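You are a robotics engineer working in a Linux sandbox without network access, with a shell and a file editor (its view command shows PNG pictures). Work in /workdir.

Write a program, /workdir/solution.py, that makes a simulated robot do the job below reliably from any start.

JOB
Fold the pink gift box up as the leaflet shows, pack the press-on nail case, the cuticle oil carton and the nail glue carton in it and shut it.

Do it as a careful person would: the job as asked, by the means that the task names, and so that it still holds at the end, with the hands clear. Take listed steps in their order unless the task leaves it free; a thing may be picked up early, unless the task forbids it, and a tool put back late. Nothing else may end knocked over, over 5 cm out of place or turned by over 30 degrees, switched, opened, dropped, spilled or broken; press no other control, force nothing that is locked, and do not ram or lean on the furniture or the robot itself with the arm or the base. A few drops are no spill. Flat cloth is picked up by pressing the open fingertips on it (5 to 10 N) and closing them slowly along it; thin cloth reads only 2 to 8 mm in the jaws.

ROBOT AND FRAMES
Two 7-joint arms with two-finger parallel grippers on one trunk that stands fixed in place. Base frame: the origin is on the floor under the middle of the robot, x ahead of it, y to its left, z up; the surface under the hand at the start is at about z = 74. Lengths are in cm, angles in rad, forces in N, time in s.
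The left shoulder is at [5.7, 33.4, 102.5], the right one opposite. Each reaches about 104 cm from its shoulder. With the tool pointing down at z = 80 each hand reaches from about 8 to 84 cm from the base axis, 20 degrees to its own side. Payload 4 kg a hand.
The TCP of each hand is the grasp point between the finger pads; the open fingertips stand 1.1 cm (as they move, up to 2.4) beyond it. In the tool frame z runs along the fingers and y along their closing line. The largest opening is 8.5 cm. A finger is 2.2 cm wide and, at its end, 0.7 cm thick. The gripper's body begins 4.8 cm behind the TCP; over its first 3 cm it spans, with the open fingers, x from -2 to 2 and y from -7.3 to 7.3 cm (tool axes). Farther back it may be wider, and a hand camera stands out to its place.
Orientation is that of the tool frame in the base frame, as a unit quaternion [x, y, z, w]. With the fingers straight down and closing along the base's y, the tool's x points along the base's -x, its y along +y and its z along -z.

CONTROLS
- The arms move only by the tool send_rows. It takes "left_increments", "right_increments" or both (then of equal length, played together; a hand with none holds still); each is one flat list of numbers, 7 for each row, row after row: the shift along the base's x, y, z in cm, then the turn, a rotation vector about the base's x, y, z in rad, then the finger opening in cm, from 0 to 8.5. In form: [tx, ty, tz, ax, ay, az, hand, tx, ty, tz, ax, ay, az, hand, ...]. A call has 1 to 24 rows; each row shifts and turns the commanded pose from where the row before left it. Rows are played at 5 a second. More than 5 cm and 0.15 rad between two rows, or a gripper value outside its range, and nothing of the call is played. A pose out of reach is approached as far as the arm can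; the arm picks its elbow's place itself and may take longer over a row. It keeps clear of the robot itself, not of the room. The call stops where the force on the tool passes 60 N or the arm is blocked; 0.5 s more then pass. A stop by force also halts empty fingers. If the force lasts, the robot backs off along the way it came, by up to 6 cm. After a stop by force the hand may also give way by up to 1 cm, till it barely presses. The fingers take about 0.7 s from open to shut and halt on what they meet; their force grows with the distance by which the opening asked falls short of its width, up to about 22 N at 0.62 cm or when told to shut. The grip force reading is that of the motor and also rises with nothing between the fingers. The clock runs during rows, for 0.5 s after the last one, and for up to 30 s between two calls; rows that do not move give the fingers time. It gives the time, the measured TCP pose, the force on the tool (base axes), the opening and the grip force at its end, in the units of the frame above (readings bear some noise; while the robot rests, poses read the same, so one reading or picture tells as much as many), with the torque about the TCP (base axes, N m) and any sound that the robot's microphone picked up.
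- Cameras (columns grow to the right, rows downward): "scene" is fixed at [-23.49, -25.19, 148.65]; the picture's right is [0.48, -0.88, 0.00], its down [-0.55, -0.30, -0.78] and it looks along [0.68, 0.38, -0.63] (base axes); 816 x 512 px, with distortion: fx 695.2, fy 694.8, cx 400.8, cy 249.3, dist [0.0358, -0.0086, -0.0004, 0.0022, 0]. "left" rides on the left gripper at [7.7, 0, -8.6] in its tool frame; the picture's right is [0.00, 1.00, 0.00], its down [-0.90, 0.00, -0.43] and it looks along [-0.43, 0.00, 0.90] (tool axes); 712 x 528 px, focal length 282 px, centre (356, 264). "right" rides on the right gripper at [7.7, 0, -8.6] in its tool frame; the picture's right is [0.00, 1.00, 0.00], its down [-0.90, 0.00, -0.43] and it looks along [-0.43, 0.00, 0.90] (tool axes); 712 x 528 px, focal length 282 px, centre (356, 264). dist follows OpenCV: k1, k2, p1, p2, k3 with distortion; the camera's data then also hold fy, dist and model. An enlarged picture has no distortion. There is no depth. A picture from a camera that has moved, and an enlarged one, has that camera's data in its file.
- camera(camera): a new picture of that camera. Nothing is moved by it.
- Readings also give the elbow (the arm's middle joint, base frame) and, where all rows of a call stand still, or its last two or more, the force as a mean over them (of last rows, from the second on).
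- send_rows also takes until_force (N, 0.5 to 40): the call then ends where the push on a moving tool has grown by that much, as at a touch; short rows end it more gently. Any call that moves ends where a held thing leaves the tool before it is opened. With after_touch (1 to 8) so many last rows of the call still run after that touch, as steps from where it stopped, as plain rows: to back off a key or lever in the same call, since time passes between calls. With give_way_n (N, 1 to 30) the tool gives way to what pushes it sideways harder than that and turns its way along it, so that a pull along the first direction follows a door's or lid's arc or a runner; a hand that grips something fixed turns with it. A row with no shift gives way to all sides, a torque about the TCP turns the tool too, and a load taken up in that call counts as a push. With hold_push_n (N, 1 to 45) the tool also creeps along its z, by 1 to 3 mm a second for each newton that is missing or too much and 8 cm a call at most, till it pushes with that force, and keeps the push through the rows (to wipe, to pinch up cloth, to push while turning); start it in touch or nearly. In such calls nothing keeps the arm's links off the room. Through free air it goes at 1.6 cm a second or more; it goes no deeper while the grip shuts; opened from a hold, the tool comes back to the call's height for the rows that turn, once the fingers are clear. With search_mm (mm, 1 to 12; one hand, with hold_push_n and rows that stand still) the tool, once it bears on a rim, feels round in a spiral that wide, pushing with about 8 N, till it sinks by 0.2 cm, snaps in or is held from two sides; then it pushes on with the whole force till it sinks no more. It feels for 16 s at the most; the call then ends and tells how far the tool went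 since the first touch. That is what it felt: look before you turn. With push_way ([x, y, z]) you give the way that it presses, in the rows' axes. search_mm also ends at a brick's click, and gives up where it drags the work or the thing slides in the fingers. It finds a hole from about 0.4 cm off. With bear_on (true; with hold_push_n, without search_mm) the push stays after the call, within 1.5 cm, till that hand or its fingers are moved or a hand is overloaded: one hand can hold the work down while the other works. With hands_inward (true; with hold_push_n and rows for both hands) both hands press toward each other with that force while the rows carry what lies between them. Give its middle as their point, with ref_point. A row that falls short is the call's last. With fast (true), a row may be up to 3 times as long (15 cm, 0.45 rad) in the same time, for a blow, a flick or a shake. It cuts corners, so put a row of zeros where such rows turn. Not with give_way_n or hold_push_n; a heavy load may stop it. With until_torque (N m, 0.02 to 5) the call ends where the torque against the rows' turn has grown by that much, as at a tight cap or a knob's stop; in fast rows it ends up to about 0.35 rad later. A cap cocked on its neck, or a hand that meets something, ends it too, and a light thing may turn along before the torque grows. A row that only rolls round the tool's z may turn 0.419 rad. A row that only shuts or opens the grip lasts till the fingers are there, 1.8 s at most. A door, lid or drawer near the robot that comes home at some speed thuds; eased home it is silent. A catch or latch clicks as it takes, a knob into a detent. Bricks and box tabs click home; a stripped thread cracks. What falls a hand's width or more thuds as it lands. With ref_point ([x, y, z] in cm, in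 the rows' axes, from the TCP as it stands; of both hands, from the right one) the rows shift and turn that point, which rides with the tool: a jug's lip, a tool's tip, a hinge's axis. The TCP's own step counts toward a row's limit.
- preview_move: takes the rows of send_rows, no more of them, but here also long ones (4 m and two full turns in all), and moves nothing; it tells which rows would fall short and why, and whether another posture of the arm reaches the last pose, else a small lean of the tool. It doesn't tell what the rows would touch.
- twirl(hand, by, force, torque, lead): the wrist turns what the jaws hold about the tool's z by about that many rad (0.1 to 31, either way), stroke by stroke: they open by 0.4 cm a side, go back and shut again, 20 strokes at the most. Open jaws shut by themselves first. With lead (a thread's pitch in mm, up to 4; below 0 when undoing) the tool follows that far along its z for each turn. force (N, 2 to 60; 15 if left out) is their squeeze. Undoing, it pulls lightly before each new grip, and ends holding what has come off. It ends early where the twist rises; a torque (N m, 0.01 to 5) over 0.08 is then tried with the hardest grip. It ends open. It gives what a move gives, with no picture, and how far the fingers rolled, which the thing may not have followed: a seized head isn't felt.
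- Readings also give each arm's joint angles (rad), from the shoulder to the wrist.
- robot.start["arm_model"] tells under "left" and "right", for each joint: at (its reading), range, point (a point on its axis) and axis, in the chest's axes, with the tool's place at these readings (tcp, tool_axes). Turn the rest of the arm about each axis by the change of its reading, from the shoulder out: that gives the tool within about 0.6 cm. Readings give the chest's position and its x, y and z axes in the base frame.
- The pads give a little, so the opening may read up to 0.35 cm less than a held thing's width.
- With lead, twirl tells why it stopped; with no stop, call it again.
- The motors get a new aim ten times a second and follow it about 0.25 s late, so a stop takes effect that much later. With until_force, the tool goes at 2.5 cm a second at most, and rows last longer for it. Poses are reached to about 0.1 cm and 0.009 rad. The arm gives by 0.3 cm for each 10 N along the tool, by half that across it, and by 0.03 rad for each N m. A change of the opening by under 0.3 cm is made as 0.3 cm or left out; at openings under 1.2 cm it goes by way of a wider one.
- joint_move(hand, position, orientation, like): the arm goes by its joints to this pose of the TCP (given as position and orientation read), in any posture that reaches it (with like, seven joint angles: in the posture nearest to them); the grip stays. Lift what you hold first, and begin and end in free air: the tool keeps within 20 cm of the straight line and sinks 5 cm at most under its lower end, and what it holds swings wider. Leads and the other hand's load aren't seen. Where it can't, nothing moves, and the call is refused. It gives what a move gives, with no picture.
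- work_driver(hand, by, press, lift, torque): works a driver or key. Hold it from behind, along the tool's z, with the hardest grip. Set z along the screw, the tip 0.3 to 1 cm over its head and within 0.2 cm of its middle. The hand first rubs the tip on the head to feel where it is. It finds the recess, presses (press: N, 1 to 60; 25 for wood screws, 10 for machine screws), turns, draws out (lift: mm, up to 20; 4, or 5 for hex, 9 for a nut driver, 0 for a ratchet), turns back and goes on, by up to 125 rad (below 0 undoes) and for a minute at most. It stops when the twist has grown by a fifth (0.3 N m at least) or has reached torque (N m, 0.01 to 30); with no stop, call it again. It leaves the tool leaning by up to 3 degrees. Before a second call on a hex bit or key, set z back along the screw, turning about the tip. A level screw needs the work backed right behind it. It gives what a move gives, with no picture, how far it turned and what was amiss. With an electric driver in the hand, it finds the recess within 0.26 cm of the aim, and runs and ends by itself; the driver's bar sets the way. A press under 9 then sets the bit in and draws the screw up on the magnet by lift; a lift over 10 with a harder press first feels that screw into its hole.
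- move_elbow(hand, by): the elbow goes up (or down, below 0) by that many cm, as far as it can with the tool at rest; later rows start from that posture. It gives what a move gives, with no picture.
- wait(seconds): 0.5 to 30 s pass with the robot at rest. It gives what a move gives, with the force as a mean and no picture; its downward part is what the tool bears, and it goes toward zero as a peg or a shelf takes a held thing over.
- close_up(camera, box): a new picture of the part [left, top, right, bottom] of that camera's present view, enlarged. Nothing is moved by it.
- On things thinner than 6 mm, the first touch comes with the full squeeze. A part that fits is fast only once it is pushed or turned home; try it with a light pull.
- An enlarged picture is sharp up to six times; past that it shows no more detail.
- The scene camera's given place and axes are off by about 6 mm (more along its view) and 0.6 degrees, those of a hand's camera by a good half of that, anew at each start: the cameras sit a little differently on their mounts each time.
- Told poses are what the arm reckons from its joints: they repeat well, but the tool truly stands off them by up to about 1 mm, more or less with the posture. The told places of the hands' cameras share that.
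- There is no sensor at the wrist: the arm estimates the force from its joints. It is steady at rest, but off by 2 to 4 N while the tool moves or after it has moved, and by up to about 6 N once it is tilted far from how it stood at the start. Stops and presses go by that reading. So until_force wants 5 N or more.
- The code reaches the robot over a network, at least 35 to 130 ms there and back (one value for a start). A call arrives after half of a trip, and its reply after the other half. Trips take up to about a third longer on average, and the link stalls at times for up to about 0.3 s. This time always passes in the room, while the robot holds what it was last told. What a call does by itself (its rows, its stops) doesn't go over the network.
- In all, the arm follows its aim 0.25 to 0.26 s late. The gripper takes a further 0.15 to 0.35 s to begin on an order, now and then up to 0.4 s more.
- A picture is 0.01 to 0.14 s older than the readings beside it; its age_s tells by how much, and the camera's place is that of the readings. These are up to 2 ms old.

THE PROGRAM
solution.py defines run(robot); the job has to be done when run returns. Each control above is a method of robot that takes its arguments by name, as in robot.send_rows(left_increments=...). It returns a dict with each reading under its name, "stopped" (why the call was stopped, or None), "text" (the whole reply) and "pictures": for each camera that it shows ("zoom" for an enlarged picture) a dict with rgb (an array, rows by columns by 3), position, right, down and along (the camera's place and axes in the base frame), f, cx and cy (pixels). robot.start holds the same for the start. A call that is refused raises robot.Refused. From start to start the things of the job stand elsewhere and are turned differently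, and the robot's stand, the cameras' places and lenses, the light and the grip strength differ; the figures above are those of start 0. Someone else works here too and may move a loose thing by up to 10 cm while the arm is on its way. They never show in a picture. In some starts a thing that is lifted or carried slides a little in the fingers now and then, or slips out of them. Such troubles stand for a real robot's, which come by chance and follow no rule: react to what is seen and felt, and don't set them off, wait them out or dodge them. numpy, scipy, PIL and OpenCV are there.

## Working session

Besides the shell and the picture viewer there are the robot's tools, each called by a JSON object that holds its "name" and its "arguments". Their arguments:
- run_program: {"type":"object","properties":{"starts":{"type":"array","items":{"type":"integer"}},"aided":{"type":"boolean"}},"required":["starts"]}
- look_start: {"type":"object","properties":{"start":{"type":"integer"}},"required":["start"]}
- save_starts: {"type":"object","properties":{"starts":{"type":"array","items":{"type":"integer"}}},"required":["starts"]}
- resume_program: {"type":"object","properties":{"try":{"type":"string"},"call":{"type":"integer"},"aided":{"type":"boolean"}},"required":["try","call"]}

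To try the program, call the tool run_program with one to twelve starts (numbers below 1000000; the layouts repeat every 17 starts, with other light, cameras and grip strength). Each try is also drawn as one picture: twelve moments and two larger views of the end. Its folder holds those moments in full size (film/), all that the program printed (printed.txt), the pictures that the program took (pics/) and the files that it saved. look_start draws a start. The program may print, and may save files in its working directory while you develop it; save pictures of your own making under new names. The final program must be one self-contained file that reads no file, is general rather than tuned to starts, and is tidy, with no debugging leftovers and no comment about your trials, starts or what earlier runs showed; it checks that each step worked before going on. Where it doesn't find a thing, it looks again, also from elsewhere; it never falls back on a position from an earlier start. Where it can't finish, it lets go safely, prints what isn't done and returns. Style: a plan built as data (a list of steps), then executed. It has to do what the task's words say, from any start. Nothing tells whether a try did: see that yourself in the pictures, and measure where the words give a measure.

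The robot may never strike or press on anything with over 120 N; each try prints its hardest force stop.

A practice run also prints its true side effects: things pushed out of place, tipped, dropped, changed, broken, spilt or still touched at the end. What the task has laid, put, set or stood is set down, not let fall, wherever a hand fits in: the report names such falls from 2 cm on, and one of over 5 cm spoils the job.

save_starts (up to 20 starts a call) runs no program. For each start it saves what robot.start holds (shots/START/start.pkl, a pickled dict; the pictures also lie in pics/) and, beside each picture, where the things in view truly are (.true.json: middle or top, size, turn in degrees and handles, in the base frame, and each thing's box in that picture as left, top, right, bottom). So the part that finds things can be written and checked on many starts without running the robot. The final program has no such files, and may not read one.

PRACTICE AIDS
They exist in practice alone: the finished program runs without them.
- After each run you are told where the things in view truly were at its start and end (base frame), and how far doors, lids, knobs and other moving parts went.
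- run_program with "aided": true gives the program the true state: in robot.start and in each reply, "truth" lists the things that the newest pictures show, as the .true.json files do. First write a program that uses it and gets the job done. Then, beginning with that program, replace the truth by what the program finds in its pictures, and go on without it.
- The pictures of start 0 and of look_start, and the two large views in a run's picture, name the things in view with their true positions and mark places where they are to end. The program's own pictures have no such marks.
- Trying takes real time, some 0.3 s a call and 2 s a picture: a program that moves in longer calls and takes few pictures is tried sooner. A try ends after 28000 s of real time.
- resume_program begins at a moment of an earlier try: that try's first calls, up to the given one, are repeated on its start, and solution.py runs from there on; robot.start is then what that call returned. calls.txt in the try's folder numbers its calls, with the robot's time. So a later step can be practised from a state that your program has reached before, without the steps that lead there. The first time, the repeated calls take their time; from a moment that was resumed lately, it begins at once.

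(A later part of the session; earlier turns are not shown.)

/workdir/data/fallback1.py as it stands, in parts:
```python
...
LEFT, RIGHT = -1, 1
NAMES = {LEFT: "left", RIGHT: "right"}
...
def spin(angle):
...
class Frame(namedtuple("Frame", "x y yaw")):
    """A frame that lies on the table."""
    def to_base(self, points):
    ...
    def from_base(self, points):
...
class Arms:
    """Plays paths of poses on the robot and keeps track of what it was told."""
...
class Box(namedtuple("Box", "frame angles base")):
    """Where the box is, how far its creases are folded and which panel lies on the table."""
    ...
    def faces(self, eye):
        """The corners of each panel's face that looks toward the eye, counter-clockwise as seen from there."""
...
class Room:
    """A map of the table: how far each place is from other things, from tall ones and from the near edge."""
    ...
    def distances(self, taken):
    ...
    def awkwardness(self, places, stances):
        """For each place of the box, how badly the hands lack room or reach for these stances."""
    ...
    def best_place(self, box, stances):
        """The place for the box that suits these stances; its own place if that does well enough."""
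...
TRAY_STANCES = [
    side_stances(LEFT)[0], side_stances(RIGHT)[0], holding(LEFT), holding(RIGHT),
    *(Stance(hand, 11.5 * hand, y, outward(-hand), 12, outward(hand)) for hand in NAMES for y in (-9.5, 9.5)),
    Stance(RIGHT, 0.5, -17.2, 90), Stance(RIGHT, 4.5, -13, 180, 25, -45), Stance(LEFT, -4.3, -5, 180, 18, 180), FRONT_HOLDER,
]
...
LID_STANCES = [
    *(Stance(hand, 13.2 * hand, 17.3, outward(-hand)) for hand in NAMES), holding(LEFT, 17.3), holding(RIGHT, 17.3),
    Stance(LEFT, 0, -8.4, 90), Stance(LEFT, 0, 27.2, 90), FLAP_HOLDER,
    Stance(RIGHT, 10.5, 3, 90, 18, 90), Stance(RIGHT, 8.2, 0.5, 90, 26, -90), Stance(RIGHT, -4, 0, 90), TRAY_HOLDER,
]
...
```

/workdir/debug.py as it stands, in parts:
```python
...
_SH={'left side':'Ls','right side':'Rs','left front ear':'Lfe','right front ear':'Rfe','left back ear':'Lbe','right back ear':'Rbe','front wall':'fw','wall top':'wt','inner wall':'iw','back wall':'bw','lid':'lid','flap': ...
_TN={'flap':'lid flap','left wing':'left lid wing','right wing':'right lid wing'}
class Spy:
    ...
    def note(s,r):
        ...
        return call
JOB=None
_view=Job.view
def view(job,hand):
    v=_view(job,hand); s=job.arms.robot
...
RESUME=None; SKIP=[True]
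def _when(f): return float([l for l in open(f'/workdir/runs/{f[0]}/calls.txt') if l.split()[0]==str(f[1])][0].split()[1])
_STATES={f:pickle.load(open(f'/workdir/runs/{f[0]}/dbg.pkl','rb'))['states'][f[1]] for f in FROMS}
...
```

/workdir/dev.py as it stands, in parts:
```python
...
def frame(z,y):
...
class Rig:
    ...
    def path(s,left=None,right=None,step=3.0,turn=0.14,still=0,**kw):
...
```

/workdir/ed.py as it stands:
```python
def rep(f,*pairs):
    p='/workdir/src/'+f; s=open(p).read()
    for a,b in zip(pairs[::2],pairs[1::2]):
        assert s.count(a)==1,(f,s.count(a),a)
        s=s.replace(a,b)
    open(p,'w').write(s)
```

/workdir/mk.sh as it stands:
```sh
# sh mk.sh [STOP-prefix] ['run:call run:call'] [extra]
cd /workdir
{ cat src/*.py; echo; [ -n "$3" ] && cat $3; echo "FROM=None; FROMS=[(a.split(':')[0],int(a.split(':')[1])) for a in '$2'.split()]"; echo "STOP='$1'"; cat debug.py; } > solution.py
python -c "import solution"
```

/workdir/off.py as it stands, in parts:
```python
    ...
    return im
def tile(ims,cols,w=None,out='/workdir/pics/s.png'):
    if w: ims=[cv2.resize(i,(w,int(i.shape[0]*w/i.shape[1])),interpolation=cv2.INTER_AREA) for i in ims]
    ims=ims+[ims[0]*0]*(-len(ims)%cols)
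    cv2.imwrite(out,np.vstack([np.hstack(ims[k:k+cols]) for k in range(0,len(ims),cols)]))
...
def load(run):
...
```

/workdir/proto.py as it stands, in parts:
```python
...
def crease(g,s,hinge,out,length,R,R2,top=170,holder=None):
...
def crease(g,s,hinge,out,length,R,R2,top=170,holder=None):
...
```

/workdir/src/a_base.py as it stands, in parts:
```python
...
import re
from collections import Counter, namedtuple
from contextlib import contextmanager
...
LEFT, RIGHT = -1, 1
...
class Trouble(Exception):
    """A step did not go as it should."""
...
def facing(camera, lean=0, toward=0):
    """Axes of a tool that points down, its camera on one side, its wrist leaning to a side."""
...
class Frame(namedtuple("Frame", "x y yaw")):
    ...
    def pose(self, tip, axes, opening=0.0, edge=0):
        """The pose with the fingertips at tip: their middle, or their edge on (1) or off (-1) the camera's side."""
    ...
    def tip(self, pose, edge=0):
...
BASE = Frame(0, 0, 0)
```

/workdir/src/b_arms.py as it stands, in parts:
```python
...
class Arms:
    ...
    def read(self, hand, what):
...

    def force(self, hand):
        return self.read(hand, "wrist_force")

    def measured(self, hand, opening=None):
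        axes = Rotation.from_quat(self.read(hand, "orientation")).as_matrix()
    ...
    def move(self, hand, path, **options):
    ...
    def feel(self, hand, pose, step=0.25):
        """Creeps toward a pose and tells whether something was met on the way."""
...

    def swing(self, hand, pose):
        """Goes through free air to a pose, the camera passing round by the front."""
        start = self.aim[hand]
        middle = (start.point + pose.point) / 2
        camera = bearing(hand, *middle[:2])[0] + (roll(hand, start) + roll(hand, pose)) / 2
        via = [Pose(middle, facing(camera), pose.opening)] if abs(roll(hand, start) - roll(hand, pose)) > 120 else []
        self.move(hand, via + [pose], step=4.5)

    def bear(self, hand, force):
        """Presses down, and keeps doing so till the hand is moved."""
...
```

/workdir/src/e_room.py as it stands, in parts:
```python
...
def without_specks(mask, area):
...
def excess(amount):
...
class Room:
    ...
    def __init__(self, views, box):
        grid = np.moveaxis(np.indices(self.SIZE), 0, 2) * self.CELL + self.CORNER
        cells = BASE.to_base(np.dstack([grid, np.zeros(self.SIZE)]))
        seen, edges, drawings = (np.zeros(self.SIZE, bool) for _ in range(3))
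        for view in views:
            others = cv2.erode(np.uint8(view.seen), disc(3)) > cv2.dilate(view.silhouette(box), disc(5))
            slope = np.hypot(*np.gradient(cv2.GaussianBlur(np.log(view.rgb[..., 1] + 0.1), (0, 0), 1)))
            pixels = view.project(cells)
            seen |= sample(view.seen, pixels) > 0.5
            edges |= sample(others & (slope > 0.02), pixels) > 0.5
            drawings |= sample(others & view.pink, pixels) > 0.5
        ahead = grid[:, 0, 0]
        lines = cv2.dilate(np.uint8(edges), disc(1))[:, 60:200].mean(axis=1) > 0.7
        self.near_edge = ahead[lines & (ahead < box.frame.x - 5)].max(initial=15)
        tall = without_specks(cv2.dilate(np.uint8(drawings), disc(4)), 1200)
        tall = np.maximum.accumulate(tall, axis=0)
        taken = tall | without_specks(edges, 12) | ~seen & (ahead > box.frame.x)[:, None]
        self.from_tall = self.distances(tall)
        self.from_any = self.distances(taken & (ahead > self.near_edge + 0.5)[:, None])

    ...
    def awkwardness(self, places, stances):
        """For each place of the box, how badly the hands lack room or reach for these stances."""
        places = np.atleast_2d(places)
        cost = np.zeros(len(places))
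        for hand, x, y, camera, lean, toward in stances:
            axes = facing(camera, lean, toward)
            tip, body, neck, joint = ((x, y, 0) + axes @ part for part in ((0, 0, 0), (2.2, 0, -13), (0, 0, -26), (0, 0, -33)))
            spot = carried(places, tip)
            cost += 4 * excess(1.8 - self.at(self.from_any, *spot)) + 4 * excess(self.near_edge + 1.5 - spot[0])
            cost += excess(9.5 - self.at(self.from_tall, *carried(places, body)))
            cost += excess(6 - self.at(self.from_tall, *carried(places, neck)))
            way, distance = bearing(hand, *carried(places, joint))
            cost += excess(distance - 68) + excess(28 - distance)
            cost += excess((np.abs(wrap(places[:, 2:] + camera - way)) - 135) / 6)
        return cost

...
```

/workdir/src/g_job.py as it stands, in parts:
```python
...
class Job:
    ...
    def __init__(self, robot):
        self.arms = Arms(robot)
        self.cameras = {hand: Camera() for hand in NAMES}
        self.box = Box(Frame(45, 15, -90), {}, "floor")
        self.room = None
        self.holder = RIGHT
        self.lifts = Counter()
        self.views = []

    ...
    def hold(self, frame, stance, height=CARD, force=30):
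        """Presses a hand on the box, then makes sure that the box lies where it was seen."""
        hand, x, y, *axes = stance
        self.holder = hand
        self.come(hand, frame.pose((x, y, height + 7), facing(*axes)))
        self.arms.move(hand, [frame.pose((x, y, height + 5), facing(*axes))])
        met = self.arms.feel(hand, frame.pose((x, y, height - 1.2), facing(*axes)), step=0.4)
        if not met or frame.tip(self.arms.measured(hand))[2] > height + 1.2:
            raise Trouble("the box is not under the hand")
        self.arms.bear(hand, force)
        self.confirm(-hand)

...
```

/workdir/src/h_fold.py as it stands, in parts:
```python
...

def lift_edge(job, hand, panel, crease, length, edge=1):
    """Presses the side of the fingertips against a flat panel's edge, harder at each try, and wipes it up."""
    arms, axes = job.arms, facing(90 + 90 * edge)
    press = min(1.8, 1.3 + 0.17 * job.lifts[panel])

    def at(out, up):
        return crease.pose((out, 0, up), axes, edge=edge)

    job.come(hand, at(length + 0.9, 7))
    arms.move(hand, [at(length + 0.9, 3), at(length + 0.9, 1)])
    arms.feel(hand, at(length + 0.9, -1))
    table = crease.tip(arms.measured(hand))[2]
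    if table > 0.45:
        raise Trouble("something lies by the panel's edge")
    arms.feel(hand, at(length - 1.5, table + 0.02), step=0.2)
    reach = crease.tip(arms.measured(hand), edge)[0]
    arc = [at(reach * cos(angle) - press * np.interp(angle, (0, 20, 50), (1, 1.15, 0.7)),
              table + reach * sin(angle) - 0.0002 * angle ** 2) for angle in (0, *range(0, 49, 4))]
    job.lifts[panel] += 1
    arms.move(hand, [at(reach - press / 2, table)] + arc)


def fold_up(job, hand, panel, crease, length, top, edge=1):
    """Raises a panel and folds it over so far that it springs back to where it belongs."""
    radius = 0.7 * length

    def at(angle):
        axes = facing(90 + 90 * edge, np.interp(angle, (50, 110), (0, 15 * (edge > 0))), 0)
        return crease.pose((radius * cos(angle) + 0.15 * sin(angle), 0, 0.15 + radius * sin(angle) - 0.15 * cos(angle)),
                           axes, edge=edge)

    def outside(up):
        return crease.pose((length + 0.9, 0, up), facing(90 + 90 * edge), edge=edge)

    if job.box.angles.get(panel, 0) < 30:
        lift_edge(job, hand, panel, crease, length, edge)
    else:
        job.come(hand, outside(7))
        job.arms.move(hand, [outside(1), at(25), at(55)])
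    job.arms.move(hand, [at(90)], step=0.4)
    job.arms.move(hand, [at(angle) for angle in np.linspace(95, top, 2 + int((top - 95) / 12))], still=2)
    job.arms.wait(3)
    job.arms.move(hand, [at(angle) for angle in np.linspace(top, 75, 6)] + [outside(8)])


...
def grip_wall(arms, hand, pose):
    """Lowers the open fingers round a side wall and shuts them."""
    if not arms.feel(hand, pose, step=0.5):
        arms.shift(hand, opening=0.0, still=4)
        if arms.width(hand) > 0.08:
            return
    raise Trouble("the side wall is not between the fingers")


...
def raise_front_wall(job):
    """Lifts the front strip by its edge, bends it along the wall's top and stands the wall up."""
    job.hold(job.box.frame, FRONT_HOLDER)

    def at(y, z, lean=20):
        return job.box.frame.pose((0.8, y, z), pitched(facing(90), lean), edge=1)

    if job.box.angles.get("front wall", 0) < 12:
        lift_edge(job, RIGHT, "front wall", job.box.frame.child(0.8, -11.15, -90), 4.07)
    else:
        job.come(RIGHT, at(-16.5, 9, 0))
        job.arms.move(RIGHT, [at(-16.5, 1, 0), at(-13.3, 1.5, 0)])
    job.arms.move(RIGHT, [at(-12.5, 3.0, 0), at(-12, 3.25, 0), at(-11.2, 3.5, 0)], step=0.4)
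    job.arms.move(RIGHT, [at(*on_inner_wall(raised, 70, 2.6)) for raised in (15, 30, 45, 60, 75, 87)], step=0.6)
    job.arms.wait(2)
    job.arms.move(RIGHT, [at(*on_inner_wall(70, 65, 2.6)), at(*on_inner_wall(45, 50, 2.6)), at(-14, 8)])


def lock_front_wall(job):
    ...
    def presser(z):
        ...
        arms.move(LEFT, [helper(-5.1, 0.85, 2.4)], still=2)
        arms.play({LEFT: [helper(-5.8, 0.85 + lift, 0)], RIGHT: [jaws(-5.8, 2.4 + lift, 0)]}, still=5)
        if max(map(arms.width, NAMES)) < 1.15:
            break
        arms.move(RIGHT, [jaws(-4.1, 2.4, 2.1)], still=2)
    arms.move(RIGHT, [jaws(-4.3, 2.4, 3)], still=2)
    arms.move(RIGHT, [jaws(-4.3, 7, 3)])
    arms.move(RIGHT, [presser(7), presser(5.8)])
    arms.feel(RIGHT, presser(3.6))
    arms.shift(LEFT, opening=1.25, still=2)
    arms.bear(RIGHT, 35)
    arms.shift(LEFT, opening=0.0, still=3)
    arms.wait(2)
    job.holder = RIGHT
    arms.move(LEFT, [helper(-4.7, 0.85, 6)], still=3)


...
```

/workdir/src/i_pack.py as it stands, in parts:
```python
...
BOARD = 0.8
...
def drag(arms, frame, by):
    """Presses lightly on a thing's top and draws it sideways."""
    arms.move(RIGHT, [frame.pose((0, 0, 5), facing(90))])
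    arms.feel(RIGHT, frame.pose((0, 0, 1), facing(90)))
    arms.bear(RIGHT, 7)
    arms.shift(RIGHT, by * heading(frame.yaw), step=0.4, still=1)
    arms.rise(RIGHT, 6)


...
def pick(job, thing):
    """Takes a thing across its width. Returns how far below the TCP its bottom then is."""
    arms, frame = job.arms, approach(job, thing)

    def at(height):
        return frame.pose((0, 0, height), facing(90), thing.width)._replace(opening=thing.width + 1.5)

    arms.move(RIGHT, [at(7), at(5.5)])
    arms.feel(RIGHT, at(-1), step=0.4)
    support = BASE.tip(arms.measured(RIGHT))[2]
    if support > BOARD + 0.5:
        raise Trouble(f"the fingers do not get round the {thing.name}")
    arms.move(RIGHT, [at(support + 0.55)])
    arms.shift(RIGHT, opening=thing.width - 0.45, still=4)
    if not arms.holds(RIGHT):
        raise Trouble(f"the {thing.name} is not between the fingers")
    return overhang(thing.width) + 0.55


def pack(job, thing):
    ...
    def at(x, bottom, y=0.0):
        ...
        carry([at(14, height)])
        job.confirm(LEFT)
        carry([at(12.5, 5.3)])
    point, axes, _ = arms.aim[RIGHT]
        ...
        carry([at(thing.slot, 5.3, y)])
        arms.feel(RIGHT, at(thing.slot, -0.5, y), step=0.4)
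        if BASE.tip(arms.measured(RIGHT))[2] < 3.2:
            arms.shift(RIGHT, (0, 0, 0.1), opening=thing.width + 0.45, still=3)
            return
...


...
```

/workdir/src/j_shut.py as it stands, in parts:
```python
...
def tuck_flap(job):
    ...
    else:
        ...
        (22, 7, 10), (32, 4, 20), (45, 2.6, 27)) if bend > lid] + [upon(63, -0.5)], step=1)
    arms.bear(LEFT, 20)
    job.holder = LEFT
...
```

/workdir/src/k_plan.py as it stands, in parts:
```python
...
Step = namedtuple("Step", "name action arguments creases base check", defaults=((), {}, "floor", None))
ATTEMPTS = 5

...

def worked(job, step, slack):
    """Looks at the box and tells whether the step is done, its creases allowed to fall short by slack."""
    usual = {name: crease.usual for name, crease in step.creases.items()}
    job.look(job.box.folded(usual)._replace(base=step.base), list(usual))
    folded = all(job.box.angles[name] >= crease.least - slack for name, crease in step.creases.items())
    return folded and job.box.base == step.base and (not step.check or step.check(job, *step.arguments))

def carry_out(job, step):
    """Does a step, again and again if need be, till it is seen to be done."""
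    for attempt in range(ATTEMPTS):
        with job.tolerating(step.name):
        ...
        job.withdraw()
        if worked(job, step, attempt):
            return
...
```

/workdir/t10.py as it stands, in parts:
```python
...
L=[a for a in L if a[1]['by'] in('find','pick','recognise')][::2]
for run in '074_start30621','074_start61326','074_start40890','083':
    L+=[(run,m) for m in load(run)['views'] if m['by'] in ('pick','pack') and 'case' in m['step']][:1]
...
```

```bash
cd /workdir; python - <<'E'
from ed import rep
rep('b_arms.py','''    def swing(self, hand, pose):''','''    def lower(self, hand, pose, height, step=0.4):
        """Feels down toward a pose and tells whether the fingertips come to rest on something below this height.

        A touch higher up is tried again, as the force reading can mislead."""
        for _ in range(3):
            met = self.feel(hand, pose, step)
            if BASE.tip(self.measured(hand))[2] < height:
                return met
        return False

    def swing(self, hand, pose):''','''    def force(self, hand):
        return self.read(hand, "wrist_force")

''','')
rep('g_job.py','''        met = self.arms.feel(hand, frame.pose((x, y, height - 1.2), facing(*axes)), step=0.4)
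        if not met or frame.tip(self.arms.measured(hand))[2] > height + 1.2:
''','''        if not self.arms.lower(hand, frame.pose((x, y, height - 1.2), facing(*axes)), height + 1.2):
''','self.arms.bear(hand, force)','self.arms.bear(hand, force + min(10, 4 * self.attempt))','self.lifts = Counter()','self.attempt = 0')
rep('a_base.py','Counter, ','')
rep('h_fold.py','min(1.8, 1.3 + 0.17 * job.lifts[panel])','min(1.9, 1.3 + 0.17 * job.attempt)','    job.lifts[panel] += 1\n','',
'''    arms.feel(hand, at(length + 0.9, -1))
    table = crease.tip(arms.measured(hand))[2]
    if table > 0.45:
        raise Trouble("something lies by the panel's edge")
''','''    if not arms.lower(hand, at(length + 0.9, -1), 0.25, step=0.25):
        raise Trouble("something lies by the panel's edge")
    table = crease.tip(arms.measured(hand))[2]
''','def lift_edge(job, hand, panel, crease','def lift_edge(job, hand, crease','lift_edge(job, hand, panel, crease, length, edge)','lift_edge(job, hand, crease, length, edge)',
'lift_edge(job, RIGHT, "front wall", ','lift_edge(job, RIGHT, ',
'    if not arms.feel(hand, pose, step=0.5):','    if not all(arms.feel(hand, pose, step=0.5) for _ in range(2)):',
'    arms.feel(RIGHT, presser(3.6))','    arms.lower(RIGHT, presser(3.6), 5.4, step=0.25)')
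rep('i_pack.py','''    arms.feel(RIGHT, at(-1), step=0.4)
    support = BASE.tip(arms.measured(RIGHT))[2]
    if support > BOARD + 0.5:
        raise Trouble(f"the fingers do not get round the {thing.name}")
    arms.move(RIGHT, [at(support + 0.55)])
''','''    if not arms.lower(RIGHT, at(-1), BOARD + 0.5):
        raise Trouble(f"the fingers do not get round the {thing.name}")
    arms.move(RIGHT, [at(BASE.tip(arms.measured(RIGHT))[2] + 0.55)])
''','''        arms.feel(RIGHT, at(thing.slot, -0.5, y), step=0.4)
        if BASE.tip(arms.measured(RIGHT))[2] < 3.2:
''','''        if arms.lower(RIGHT, at(thing.slot, -0.5, y), 1.6):
''','    arms.feel(RIGHT, frame.pose((0, 0, 1), facing(90)))','    arms.lower(RIGHT, frame.pose((0, 0, 1), facing(90)), 3.2)')
rep('k_plan.py','''    for attempt in range(ATTEMPTS):''','''    for job.attempt in range(ATTEMPTS):''','worked(job, step, attempt)','worked(job, step)','def worked(job, step, slack)','def worked(job, step)',
'its creases allowed to fall short by slack','its creases allowed to fall a degree shorter at each try','crease.least - slack','crease.least - job.attempt','ATTEMPTS = 5','ATTEMPTS = 6')
s=open('debug.py').read()
s=s.replace("JOB=None\n","JOB=None\nArms.force=lambda s,h:s.read(h,'wrist_force')\n",1); open('debug.py','w').write(s)
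E
grep -h "feel<lift_edge" runs/074*/log.txt | awk 'NR%2==1' | sed 's/\].*//; s/.* //' | sort -n | sed -n '1p;$p'; grep -h "feel<lock" runs/074*/log.txt | cut -c1-70;  grep -h "feel<pack" runs/0[78]*/log.txt | sed 's/\] F.*//; s/ *$//; s/.* //' | sort -n | sed -n '1p;$p'
python - <<'E'
from off import *
D=load('056_start4'); last=None
for m in D['views']:
    t=m['truth'].get('gift box leaflet')
    if t and t['centre']!=last: print(m['n'],m['step'],t,np.round(m['box'][0])); last=t['centre']
E
sh rp.sh 056_start4 . 90 | head -12
```

```text
-0.03
0.06
182 feel<lock_front_wall  r[ 4.02 -5.4   4.98] F[0. 0. 3.] w0.0/31.7 q
181 feel<lock_front_wall  r[ 4.04 -5.61  4.99] F[ 1. -1.  2.] w0.0/33.
169 feel<lock_front_wall  r[ 4.12 -5.55  5.  ] F[-0. -1.  2.] w0.0/35.
181 feel<lock_front_wall  r[ 4.07 -5.42  4.97] F[-1. -0.  3.] w0.0/35.
178 feel<lock_front_wall  r[ 3.99 -5.47  4.94] F[-1.  0.  3.] w0.0/29.
185 feel<lock_front_wall  r[ 4.06 -5.6   4.87] F[-2. -1.  0.] w0.0/20.
255 feel<lock_front_wall  r[ 4.09 -5.61  4.87] F[1. 2. 4.] w0.0/35.9 q
181 feel<lock_front_wall  r[ 4.01 -5.85  5.02] F[2. 0. 4.] w0.0/23.8 q
181 feel<lock_front_wall  r[ 4.12 -5.49  4.95] F[ 0. -2.  3.] w0.0/29.
0.7
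1.42
12  {'name': 'gift box leaflet', 'centre': [72.5, 54.8, 87.3], 'size': [42.0, 19.3, 26.5], 'yaw': -107.0, 'tilt': 0, 'foot_top_z': [74.0, 100.5]} [ 49.  18. -75.]
246 making room for the lid {'name': 'gift box leaflet', 'centre': [73.0, 56.4, 87.3], 'size': [42.0, 19.3, 26.5], 'yaw': -108.0, 'tilt': 0, 'foot_top_z': [74.0, 100.5]} [ 44.  16. -85.]
-- 056_start4
#13 survey: err[-0.18  0.01]0 @49,18,-75 g(9, 0) F(4, 7)
#62 raising the left side: Ls=92/92 Lfe=-36/-36 Lbe=-36/-36 err[-0.17  0.01]0 @49,18,-74 g
#64 making room for the tr: err[-0.18  0.01]0 @49,18,-74 g(9, 0) F(0, 0)
#113 raising the right side: Rs=85/85 Rfe=-7/-7 Rbe=-7/-7 err[-0.1   0.06]0 @49,19,-73 g((
#139 folding in the left ea: Lfe=84/87 Lbe=86/88 err[-0.12  0.04]0 @50,20,-73 g((1.1), 126
#166 folding in the right e: Rfe=84/82 Rbe=85/80 err[-0.15  0.02]0 @50,20,-73 g((1.2), 149
#191 raising the front wall: Ls=88/93 fw=42/43 wt=6/32 iw=30/0 err[-0.15 -0.03]-0 @50,20,-
#231 locking the front wall: Rs=89/86 Lfe=90/87 Rfe=90/82 fw=89/88 wt=81/102 iw=98/87 err[
#247 making room for the li: err[ 0.07 -0.06]0 @44,16,-85 g(9, 0) F(7, 238)
#267 creasing the back wall: bw=44/45 err-0 @45,16,-85 g((2.7), 257) F(30, 258)
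#291 folding the left wing: Lw=94/95 err-0 @45,16,-85 g((2.1), 281) F(31, 282)
```

```bash
cd /workdir; python - <<'E'
from ed import rep
rep('i_pack.py','y), 1.6):','y), 2.6):')
from off import *
D=load('074_start30621'); S=D['states']; k=sorted(S)[0]; R=Room.__new__(Room); R.__dict__=S[k]['room']
im=np.full((*R.SIZE,3),255,np.uint8); im[R.from_any<0]=160; im[R.from_tall<0]=(90,90,220); im=cv2.resize(im,None,fx=4,fy=4,interpolation=0)
px=lambda p:np.int32((np.atleast_2d(p)[:,:2]-R.CORNER)[:,::-1]/R.CELL*4)
Lf=Frame(72.5,54.8,-107); cv2.polylines(im,[px(Lf.to_base([(x*21,y*9.65,0) for x,y in((1,1),(1,-1),(-1,-1),(-1,1))]))],True,(0,0,0),1)
for k in sorted(S)[:8]: print(k,S[k]['next'],np.round(S[k]['box'][0],1))
F=Frame(*S[sorted(S)[3]]['box'][0])
for f in Box(F,{},'floor').faces(np.array([50,20,200])): cv2.polylines(im,[px(f)],True,(0,150,0),1)
for st in TRAY_STANCES:
    if st.hand==LEFT:
        a=facing(*st[3:]); p=[F.to_base((st.x,st.y,0)+a@q) for q in((0,0,0),(2.2,0,-13))]; cv2.line(im,*map(tuple,px(np.array(p))),(255,0,0),1); cv2.circle(im,tuple(px(p[1])[0]),60,(255,0,0),1)
        print(st,R.awkwardness(F,[st]),R.at(R.from_tall,*p[1][:2]))
cv2.imwrite('pics/s.png',np.hstack([im[::-1,::-1][60:660,0:700],cv2.resize(cv2.imread(D['dir']+'/pics/000_scene.png'),(956,600))]))
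E
```

```text
13 survey [ 48.5  17.7 -75.1]
37 raising the left side [ 49.   17.7 -75.1]
39 making room for the tray [ 49.   17.7 -75.1]
64 raising the right side [ 49.2  17.9 -74.4]
90 folding in the left ears [ 49.5  18.2 -74.3]
117 folding in the right ears [ 49.7  18.1 -74.3]
142 raising the front wall [ 50.3  18.4 -74.4]
182 locking the front wall [ 50.3  18.3 -74.9]
Stance(hand=-1, x=-14.4, y=0, camera=0, lean=0, toward=0) [0.] 16.099997
Stance(hand=-1, x=-3.3, y=0.0, camera=180, lean=25, toward=180) [0.] 16.595346
Stance(hand=-1, x=-11.5, y=-9.5, camera=0, lean=12, toward=180) [0.] 24.779844
Stance(hand=-1, x=-11.5, y=9.5, camera=0, lean=12, toward=180) [0.19] 9.189149
Stance(hand=-1, x=-4.3, y=-5, camera=180, lean=18, toward=180) [0.] 21.495348
Stance(hand=-1, x=-1.2, y=2.8, camera=180, lean=28, toward=152) [0.] 14.279847
```

View /workdir/pics/s.png

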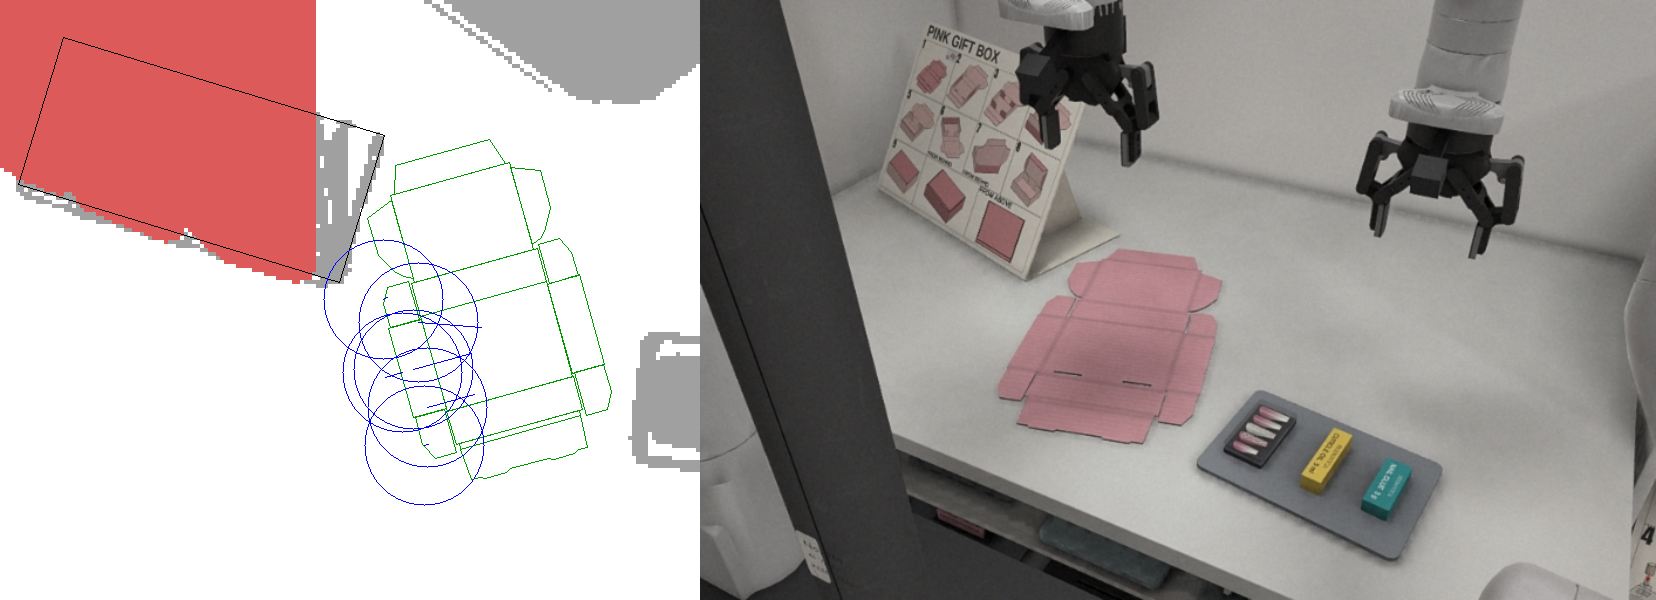

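```bash
cd /workdir; ls shots | tr '\n' ' '; cat > t10.py <<'E'
from off import *
runs={}
for d in sorted(glob.glob('runs/0[5-7]*')):
    if os.path.exists(d+'/dbg.pkl'):
        D=pickle.load(open(d+'/dbg.pkl','rb'))
        if D['states'] and min(D['states'])<30: runs[int(d.split('start')[1])%17]=(d,D)
print(sorted(runs))
def leaflet(l):
    for f in glob.glob(f'shots/{l}/**/*.true.json',recursive=True):
        J=json.load(open(f)); J=J if isinstance(J,list) else J.get('things',J)
        for t in J:
            if 'leaflet' in t['name']: return t
def clear(Lf,F,sts):
    out=[]
    for st in sts:
        a=facing(*st[3:]); q=Lf.from_base(F.to_base((st.x,st.y,0)+a@(2.2,0,-13))); out.append(np.hypot(max(0,abs(q[0])-21),max(0,abs(q[1])-9.65)))
    return round(min(out),1)
for l,(d,D) in sorted(runs.items()):
    S=D['states']; k=sorted(S); R=Room.__new__(Room); R.__dict__=dict(S[k[0]]['room']); t=leaflet(l) or [m['truth']['gift box leaflet'] for m in D['views'] if 'gift box leaflet' in m['truth']][0]
    Lf=Frame(*t['centre'][:2],t['yaw']); b=S[k[1]]['box']; txt=''
    for new in 0,1:
        if new:
            tall=np.maximum.accumulate((R.from_tall<0)|(R.from_any<0)&(R.from_tall<5),axis=0); R.from_tall=R.distances(tall)
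        B=Box(Frame(*b[0]),b[1],b[2]); P=R.best_place(B,TRAY_STANCES)
        B2=Box(P,{'left side':90,'right side':90,'front wall':90,'wall top':90,'inner wall':90,**{f'{s} {e} ear':90 for s in('left','right') for e in('front','back')}},'floor'); Q=R.best_place(B2,LID_STANCES)
        txt+=f" | {np.round(P).astype(int)} c{clear(Lf,P,TRAY_STANCES)} a{R.awkwardness(P,TRAY_STANCES)[0]:.1f} {np.round(Q).astype(int)} c{clear(Lf,Q,LID_STANCES)} a{R.awkwardness(Q,LID_STANCES)[0]:.1f}"
    print(l,np.round(b[0]).astype(int),txt)
E
python t10.py
```

```text
0 1 10 11 12 13 14 15 16 2 3 4 5 6 7 8 9 [0, 1, 2, 3, 4, 5, 6, 7, 8, 9, 10, 11, 12, 13, 14, 15, 16]
0 [  43   19 -145]  | [ 45  14 -85] c7.3 a0.0 [ 45  14 -85] c5.9 a0.3 | [ 44  10 -85] c11.4 a0.0 [ 44  10 -85] c10.0 a0.5Traceback (most recent call last):
  File "/workdir/t10.py", line 19, in <module>
    S=D['states']; k=sorted(S); R=Room.__new__(Room); R.__dict__=dict(S[k[0]]['room']); t=leaflet(l) or [m['truth']['gift box leaflet'] for m in D['views'] if 'gift box leaflet' in m['truth']][0]
                                                                                                        ~~~~~~~~~~~~~~~~~~~~~~~~~~~~~~~~~~~~~~~~~~~~~~~~~~~~~~~~~~~~~~~~~~~~~~~~~~~~~~~~~~~~~~~~^^^
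IndexError: list index out of range
```

```bash
cd /workdir; python - <<'E'
s=open('t10.py').read()
s=s.replace("t=leaflet(l) or [m['truth']['gift box leaflet'] for m in D['views'] if 'gift box leaflet' in m['truth']][0]","t=LE.get(l) or leaflet(l) or dict(centre=(200,200),yaw=0)")
s=s.replace("runs={}","runs={}; LE={}").replace("        if D['states'] and","        for m in D['views'][::-1]:\n            if 'gift box leaflet' in m['truth']: LE[int(d.split('start')[1])%17]=m['truth']['gift box leaflet']\n        if D['states'] and")
open('t10.py','w').write(s)
E
python t10.py
```

```text
[0, 1, 2, 3, 4, 5, 6, 7, 8, 9, 10, 11, 12, 13, 14, 15, 16]
0 [  43   19 -145]  | [ 45  14 -85] c7.3 a0.0 [ 45  14 -85] c5.9 a0.3 | [ 44  10 -85] c11.4 a0.0 [ 44  10 -85] c10.0 a0.5
1 [  53   29 -127]  | [ 49  25 -85] c195.1 a0.0 [ 41  20 -85] c199.4 a0.0 | [ 49  25 -85] c195.1 a0.0 [ 41  20 -85] c199.4 a0.0
2 [ 42  18 -84]  | [ 45  18 -85] c8.2 a0.0 [ 44  16 -85] c6.9 a0.0 | [ 42  21 -90] c9.0 a1.3 [ 37  16 -90] c10.3 a0.0
3 [ 43  17 -95]  | [ 45  19 -85] c202.2 a0.0 [ 43  17 -85] c200.5 a0.0 | [ 45  19 -85] c202.2 a0.0 [ 43  17 -85] c200.5 a0.0
4 [ 49  18 -75]  | [ 49  18 -75] c6.1 a0.2 [ 44  16 -85] c7.8 a0.0 | [ 54  14 -95] c9.7 a0.0 [ 44  14 -85] c9.7 a0.0
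5 [ 39  19 -98]  | [ 45  14 -85] c8.1 a0.0 [ 44  13 -85] c6.6 a0.0 | [ 43  13 -90] c10.0 a0.0 [ 43   9 -85] c10.7 a0.0
6 [ 41  16 -95]  | [ 43  10 -90] c7.9 a0.0 [ 43  10 -90] c7.0 a0.4 | [  51    6 -100] c11.1 a0.2 [ 41   5 -85] c10.8 a0.0
7 [40  2 45]  | [ 47   3 -85] c213.8 a0.0 [ 41   4 -85] c212.3 a0.0 | [ 49   0 -90] c215.2 a0.0 [ 39   0 -85] c216.7 a0.0
8 [  54   25 -104]  | [ 49  19 -85] c7.7 a0.0 [ 44  16 -85] c8.9 a0.0 | [ 47  17 -85] c10.5 a0.0 [ 44  14 -85] c10.8 a0.0
9 [  44    8 -102]  | [ 44   8 -85] c8.5 a0.0 [ 43   9 -85] c7.2 a0.0 | [ 42   7 -90] c10.5 a0.0 [ 42   7 -90] c10.7 a0.6
10 [ 43   5 -71]  | [ 44   7 -85] c9.0 a0.0 [ 40   4 -85] c7.8 a0.0 | [ 42   7 -90] c10.1 a0.0 [ 37   3 -85] c10.6 a0.0
11 [ 37   4 -99]  | [ 53  -5 -95] c9.4 a0.0 [ 37  -3 -85] c8.9 a0.1 | [  39    3 -100] c9.9 a0.9 [ 36  -3 -90] c9.9 a0.5
12 [  46   15 -111]  | [ 46  15 -85] c13.8 a0.0 [ 42  13 -85] c8.8 a0.0 | [ 46  15 -85] c13.8 a0.0 [ 42  11 -85] c10.8 a0.0
13 [  51   16 -102]  | [ 51  16 -85] c7.8 a0.0 [ 44  15 -85] c8.1 a0.0 | [ 47  17 -85] c11.0 a0.0 [ 44  12 -85] c10.4 a0.0
14 [ 43  17 -96]  | [ 45  14 -85] c8.8 a0.0 [ 45  14 -85] c5.9 a0.3 | [ 44  10 -85] c12.4 a0.0 [ 44  10 -85] c9.9 a0.5
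15 [ 45  23 -93]  | [ 45  17 -85] c8.6 a0.0 [ 44  14 -85] c7.2 a0.0 | [ 45  15 -85] c9.6 a0.0 [ 44  12 -85] c9.2 a0.0
16 [  52   24 -118]  | [ 50  23 -85] c196.0 a0.0 [ 43  17 -85] c200.5 a0.0 | [ 49  21 -85] c198.2 a0.0 [ 43  17 -85] c200.5 a0.0
```

```bash
cd /workdir; python - <<'E'
from ed import rep
rep('e_room.py','excess(9.5 - self','excess(7.8 - self','excess(6 - self','excess(5 - self','''        tall = np.maximum.accumulate(tall, axis=0)
        taken = tall | without_specks(edges, 12) | ~seen & (ahead > box.frame.x)[:, None]
''','''        edges = without_specks(edges, 12)
        tall = np.maximum.accumulate(tall, axis=0)
        tall = np.maximum.accumulate(tall | edges & (self.distances(tall) < 5), axis=0)
        taken = tall | edges | ~seen & (ahead > box.frame.x)[:, None]
''')
E
python t10.py | sed 's/|[^|]*|/|/'
```

```text
[0, 1, 2, 3, 4, 5, 6, 7, 8, 9, 10, 11, 12, 13, 14, 15, 16]
0 [  43   19 -145]  | [ 45  11 -85] c10.2 a0.0 [ 44  12 -85] c8.0 a0.0
1 [  53   29 -127]  | [ 49  25 -85] c195.1 a0.0 [ 41  20 -85] c199.4 a0.0
2 [ 42  18 -84]  | [ 45  18 -85] c8.2 a0.1 [ 44  14 -85] c8.9 a0.0
3 [ 43  17 -95]  | [ 45  19 -85] c202.2 a0.0 [ 43  17 -85] c200.5 a0.0
4 [ 49  18 -75]  | [ 45  17 -85] c8.6 a0.1 [ 44  15 -85] c8.7 a0.0
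5 [ 39  19 -98]  | [ 43  16 -90] c8.2 a0.0 [ 42  11 -85] c8.8 a0.0
6 [ 41  16 -95]  | [ 43   9 -90] c8.7 a0.1 [ 42   7 -85] c8.7 a0.0
7 [40  2 45]  | [ 48   1 -90] c214.9 a0.0 [ 40   2 -85] c214.5 a0.0
8 [  54   25 -104]  | [ 46  21 -85] c9.3 a0.0 [ 44  16 -85] c8.9 a0.0
9 [  44    8 -102]  | [ 44   7 -85] c9.5 a0.0 [ 42   7 -85] c9.3 a0.0
10 [ 43   5 -71]  | [ 44   7 -85] c9.0 a0.0 [ 40   3 -85] c8.7 a0.0
11 [ 37   4 -99]  | [  39    4 -100] c9.6 a0.0 [ 37  -3 -85] c8.9 a0.1
12 [  46   15 -111]  | [ 46  15 -85] c13.8 a0.0 [ 43  13 -85] c9.0 a0.0
13 [  51   16 -102]  | [ 50  16 -85] c8.7 a0.0 [ 44  14 -85] c8.8 a0.0
14 [ 43  17 -96]  | [ 45  11 -85] c11.0 a0.0 [ 44  12 -85] c7.9 a0.0
15 [ 45  23 -93]  | [ 44  21 -85] c8.7 a0.1 [ 44  14 -85] c7.2 a0.0
16 [  52   24 -118]  | [ 50  23 -85] c196.0 a0.0 [ 43  17 -85] c200.5 a0.0
```

```bash
cd /workdir; tail -4 runs/077_start71425/calls.txt; cat > exp.py <<'E'
def pr(tag=''):
    s=JOB.arms.robot; s.note(s.r.camera(camera='scene')); F=JOB.box.frame; A=JOB.arms; T=s.T
    b=T['pink gift box']
    print(tag,' '.join(f"{_SH[k]}{T['pink gift box '+_TN.get(k,k)]['now']:.0f}" for k in ('back wall','lid','flap','left wing','right wing') if 'pink gift box '+_TN.get(k,k) in T),np.round(F.from_base(b['centre'])[:2],1),round(b['yaw']-F.yaw),*(f"{NAMES[h][0]}{np.round(F.tip(A.measured(h))[1:],1)} F{np.round(spin(-F.yaw)@A.force(h))[1:]}" for h in NAMES))
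_play=Arms.play
def play(self,paths,step=3.0,*a,**o):
    r=_play(self,paths,step,*a,**o)
    if self.robot.step.startswith(('tuck','press')) and (step<=1 and 'until_force' not in o): pr()
    return r
Arms.play=play
ATTEMPTS=2
_plan=plan
def plan(job):
    RESUME['next']='packing the nail glue carton'; return _plan(job)
E
cp exp.py data/exp_lid.py; python - <<'E'
s=open('/workdir/debug.py').read()
s=s.replace("def _when(f): return float([l for l in open(f'/workdir/runs/{f[0]}/calls.txt') if l.split()[0]==str(f[1])][0].split()[1])","def _when(f): return float(([l for l in open(f'/workdir/runs/{f[0]}/calls.txt') if l.split()[0]==str(f[1])]+['0 0'])[0].split()[1])")
open('/workdir/debug.py','w').write(s)
E
python -c "
import pickle;print(list(pickle.load(open('/workdir/runs/077_start71425/dbg.pkl','rb'))['states']))"; sh mk.sh '' '077_start71425:528' exp.py
```

```text
536 1145.8 s joint_move
537 1146.5 s send_rows
538 1147.2 s send_rows
539 1148.1 s joint_move
[528]
```

{"name": "resume_program", "arguments": {"try": "077_start71425", "call": 539, "aided": true}}

```text
start 71425: the program ran to its end; ended at 1272 s after 64 calls; force stops 0; side effects: none; picture: runs/084_start71425/film.png
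truly, at the start (base frame, cm): pink gift box middle [52.8, 23.2, 74.1], turned -105.0 degrees; press-on nail case middle [45.3, -18.6, 75.6], turned 117.0 degrees; pink gift box inside top [53.0, 23.1, 74.3], turned -105.0 degrees; cuticle oil carton middle [41.7, -11.4, 75.8], turned 27.0 degrees; nail glue carton middle [38.7, -5.3, 75.6], turned 27.0 degrees; order board middle [42.1, -12.1, 74.4], turned 27.0 degrees; pink gift box front wall middle [44.8, 25.3, 74.1], turned to -0.0 degrees (shut 90.0, open 0.0); pink gift box wall top middle [42.4, 26.0, 74.1], turned to -0.0 degrees (shut 90.0, open 0.0); pink gift box left front ear middle [47.3, 35.3, 74.1], turned to -0.0 degrees (shut 90.0, open 0.0); pink gift box inner wall middle [40.0, 26.6, 74.1], turned to -0.0 degrees (shut 90.0, open 0.0); pink gift box left side middle [55.5, 33.1, 74.1], turned to 0.0 degrees (shut 90.0, open 0.0); pink gift box right back ear middle [58.1, 11.1, 74.1], turned to 0.0 degrees (shut 90.0, open 0.0); pink gift box right front ear middle [41.9, 15.4, 74.1], turned to -0.0 degrees (shut 90.0, open 0.0); pink gift box right side middle [50.1, 13.2, 74.1], turned to 0.0 degrees (shut 90.0, open 0.0); pink gift box right lid wing middle [66.2, 9.9, 74.1], turned to 0.0 degrees (shut 90.0, open 0.0); pink gift box left back ear middle [63.5, 30.9, 74.1], turned to 0.0 degrees (shut 90.0, open 0.0)
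truly, at the end (base frame, cm): pink gift box middle [45.3, 16.5, 74.1], turned -83.0 degrees; press-on nail case middle [44.8, 20.8, 75.1], turned 96.0 degrees; pink gift box inside top [45.5, 16.5, 74.3], turned -83.0 degrees; cuticle oil carton middle [45.4, 16.2, 75.3], turned 4.0 degrees; nail glue carton middle [45.9, 11.7, 75.1], turned 6.0 degrees; pink gift box lid flap middle [50.6, 17.1, 90.0], turned to -0.4 degrees (shut 90.0, open 0.0); pink gift box left lid wing middle [50.1, 24.8, 82.8], turned to 90.1 degrees (shut 90.0, open 0.0); pink gift box right lid wing middle [51.9, 9.5, 82.8], turned to 89.4 degrees (shut 90.0, open 0.0); pink gift box lid middle [52.6, 17.4, 82.9], turned to 54.8 degrees (shut 90.0, open 0.0); pink gift box left side middle [44.4, 24.6, 76.3], turned to 89.4 degrees (shut 90.0, open 0.0); pink gift box right side middle [46.3, 8.4, 76.3], turned to 89.7 degrees (shut 90.0, open 0.0); pink gift box left back ear middle [50.6, 22.9, 76.3], turned to 86.3 degrees (shut 90.0, open 0.0); pink gift box right back ear middle [51.9, 11.5, 76.3], turned to 86.5 degrees (shut 90.0, open 0.0); pink gift box wall top middle [39.5, 15.8, 78.4], turned to 91.1 degrees (shut 90.0, open 0.0); pink gift box back wall middle [52.8, 17.4, 75.8], turned to 50.9 degrees (shut 90.0, open 0.0); pink gift box inner wall middle [39.9, 15.9, 76.3], turned to 88.0 degrees (shut 90.0, open 0.0)
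truly, parts that move: pink gift box front wall turns from 90 (shut) to 0 (open) degrees: -0 at the start, -0 to 90.6 on the way, 89.3 at the end; pink gift box wall top turns from 90 (shut) to 0 (open) degrees: -0 at the start, -0 to 91.9 on the way, 91.1 at the end; pink gift box left front ear turns from 90 (shut) to 0 (open) degrees: -0 at the start, -0 to 90.7 on the way, 89.5 at the end; pink gift box inner wall turns from 90 (shut) to 0 (open) degrees: -0 at the start, -0 to 88 on the way, 88 at the end; pink gift box left side turns from 90 (shut) to 0 (open) degrees: 0 at the start, 0 to 89.5 on the way, 89.4 at the end; pink gift box right back ear turns from 90 (shut) to 0 (open) degrees: 0 at the start, 0 to 90 on the way, 86.5 at the end; pink gift box right front ear turns from 90 (shut) to 0 (open) degrees: -0 at the start, -0 to -0 on the way, -0 at the end; pink gift box right side turns from 90 (shut) to 0 (open) degrees: 0 at the start, 0 to 89.8 on the way, 89.7 at the end
 bw84 lid72 flap-0 Lw91 Rw90 [-0.6  0.2] 1 l[5.6 5.2] F[-2. 11.] r[-6.3  4.3] F[-1. 24.]
 bw86 lid87 flap17 Lw90 Rw90 [-0.6  0.3] 1 l[5.8 5. ] F[-2. 20.] r[-5.8  5.8] F[3. 2.]
 bw87 lid90 flap14 Lw90 Rw90 [-0.6  0.3] 1 l[5.8 5. ] F[-2. 20.] r[-6.1  5. ] F[2. 6.]
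 bw87 lid90 flap14 Lw90 Rw90 [-0.6  0.3] 1 l[0.6 5.3] F[0. 8.] r[-6.   4.9] F[-1. 20.]
 bw84 lid73 flap-2 Lw90 Rw90 [-0.6  0.4] 1 l[1.2 7.2] F[-1.  2.] r[-9.2  9.9] F[1. 1.]
tucking the flap in: not done yet
 bw84 lid72 flap-0 Lw90 Rw90 [-0.5  0.3] 1 l[5.7 5.2] F[-1. 11.] r[-6.2  4.3] F[-5. 29.]
 bw86 lid87 flap17 Lw90 Rw89 [-0.5  0.3] 1 l[5.9 5. ] F[-0. 19.] r[-5.9  5.7] F[1. 3.]
 bw87 lid90 flap14 Lw90 Rw89 [-0.5  0.3] 1 l[5.9 5. ] F[-0. 19.] r[-6.   4.9] F[1. 5.]
 bw87 lid90 flap14 Lw90 Rw89 [-0.5  0.3] 1 l[0.7 5.3] F[-0.  7.] r[-6.   4.9] F[-3. 20.]
 bw84 lid73 flap-2 Lw90 Rw89 [-0.5  0.4] 1 l[1.2 7.2] F[-0.  2.] r[-9.2  9.8] F[2. 1.]
tucking the flap in: not done yet
#582 tucking the flap in: Ls=89/89 Rs=90/84 Lfe=90/83 Rfe~84 Lbe=86/87 Rbe=86/87 fw=89/89 wt=91/94 iw=88/87 bw=51/52 lid=55/53 flap=0/2 Lw=90/93 Rw=89/94 err[-0.02  0.2 ]0 @45,16,-83 g((2.9), 546) F(32, 561)
Giving up: tucking the flap in did not work.
Not done: tucking the flap in, pressing the lid home
calls 582 t 1272 real 87
```

```bash
cd /workdir; python - <<'E'
from ed import rep
rep('j_shut.py','arms.bear(LEFT, 20)','arms.bear(LEFT, 30)')
E
head -11 data/exp_lid.py | sed 's/ATTEMPTS=2/ATTEMPTS=1/' > exp.py; sed -i 's/^def pr(tag=..):/def pr(tag=""):/' exp.py; tail -2 exp.py; sh mk.sh 'pressing' '074_start71425:499 074_start91831:385 074_start10219:391' exp.py
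```

```text
Arms.play=play
ATTEMPTS=1
```

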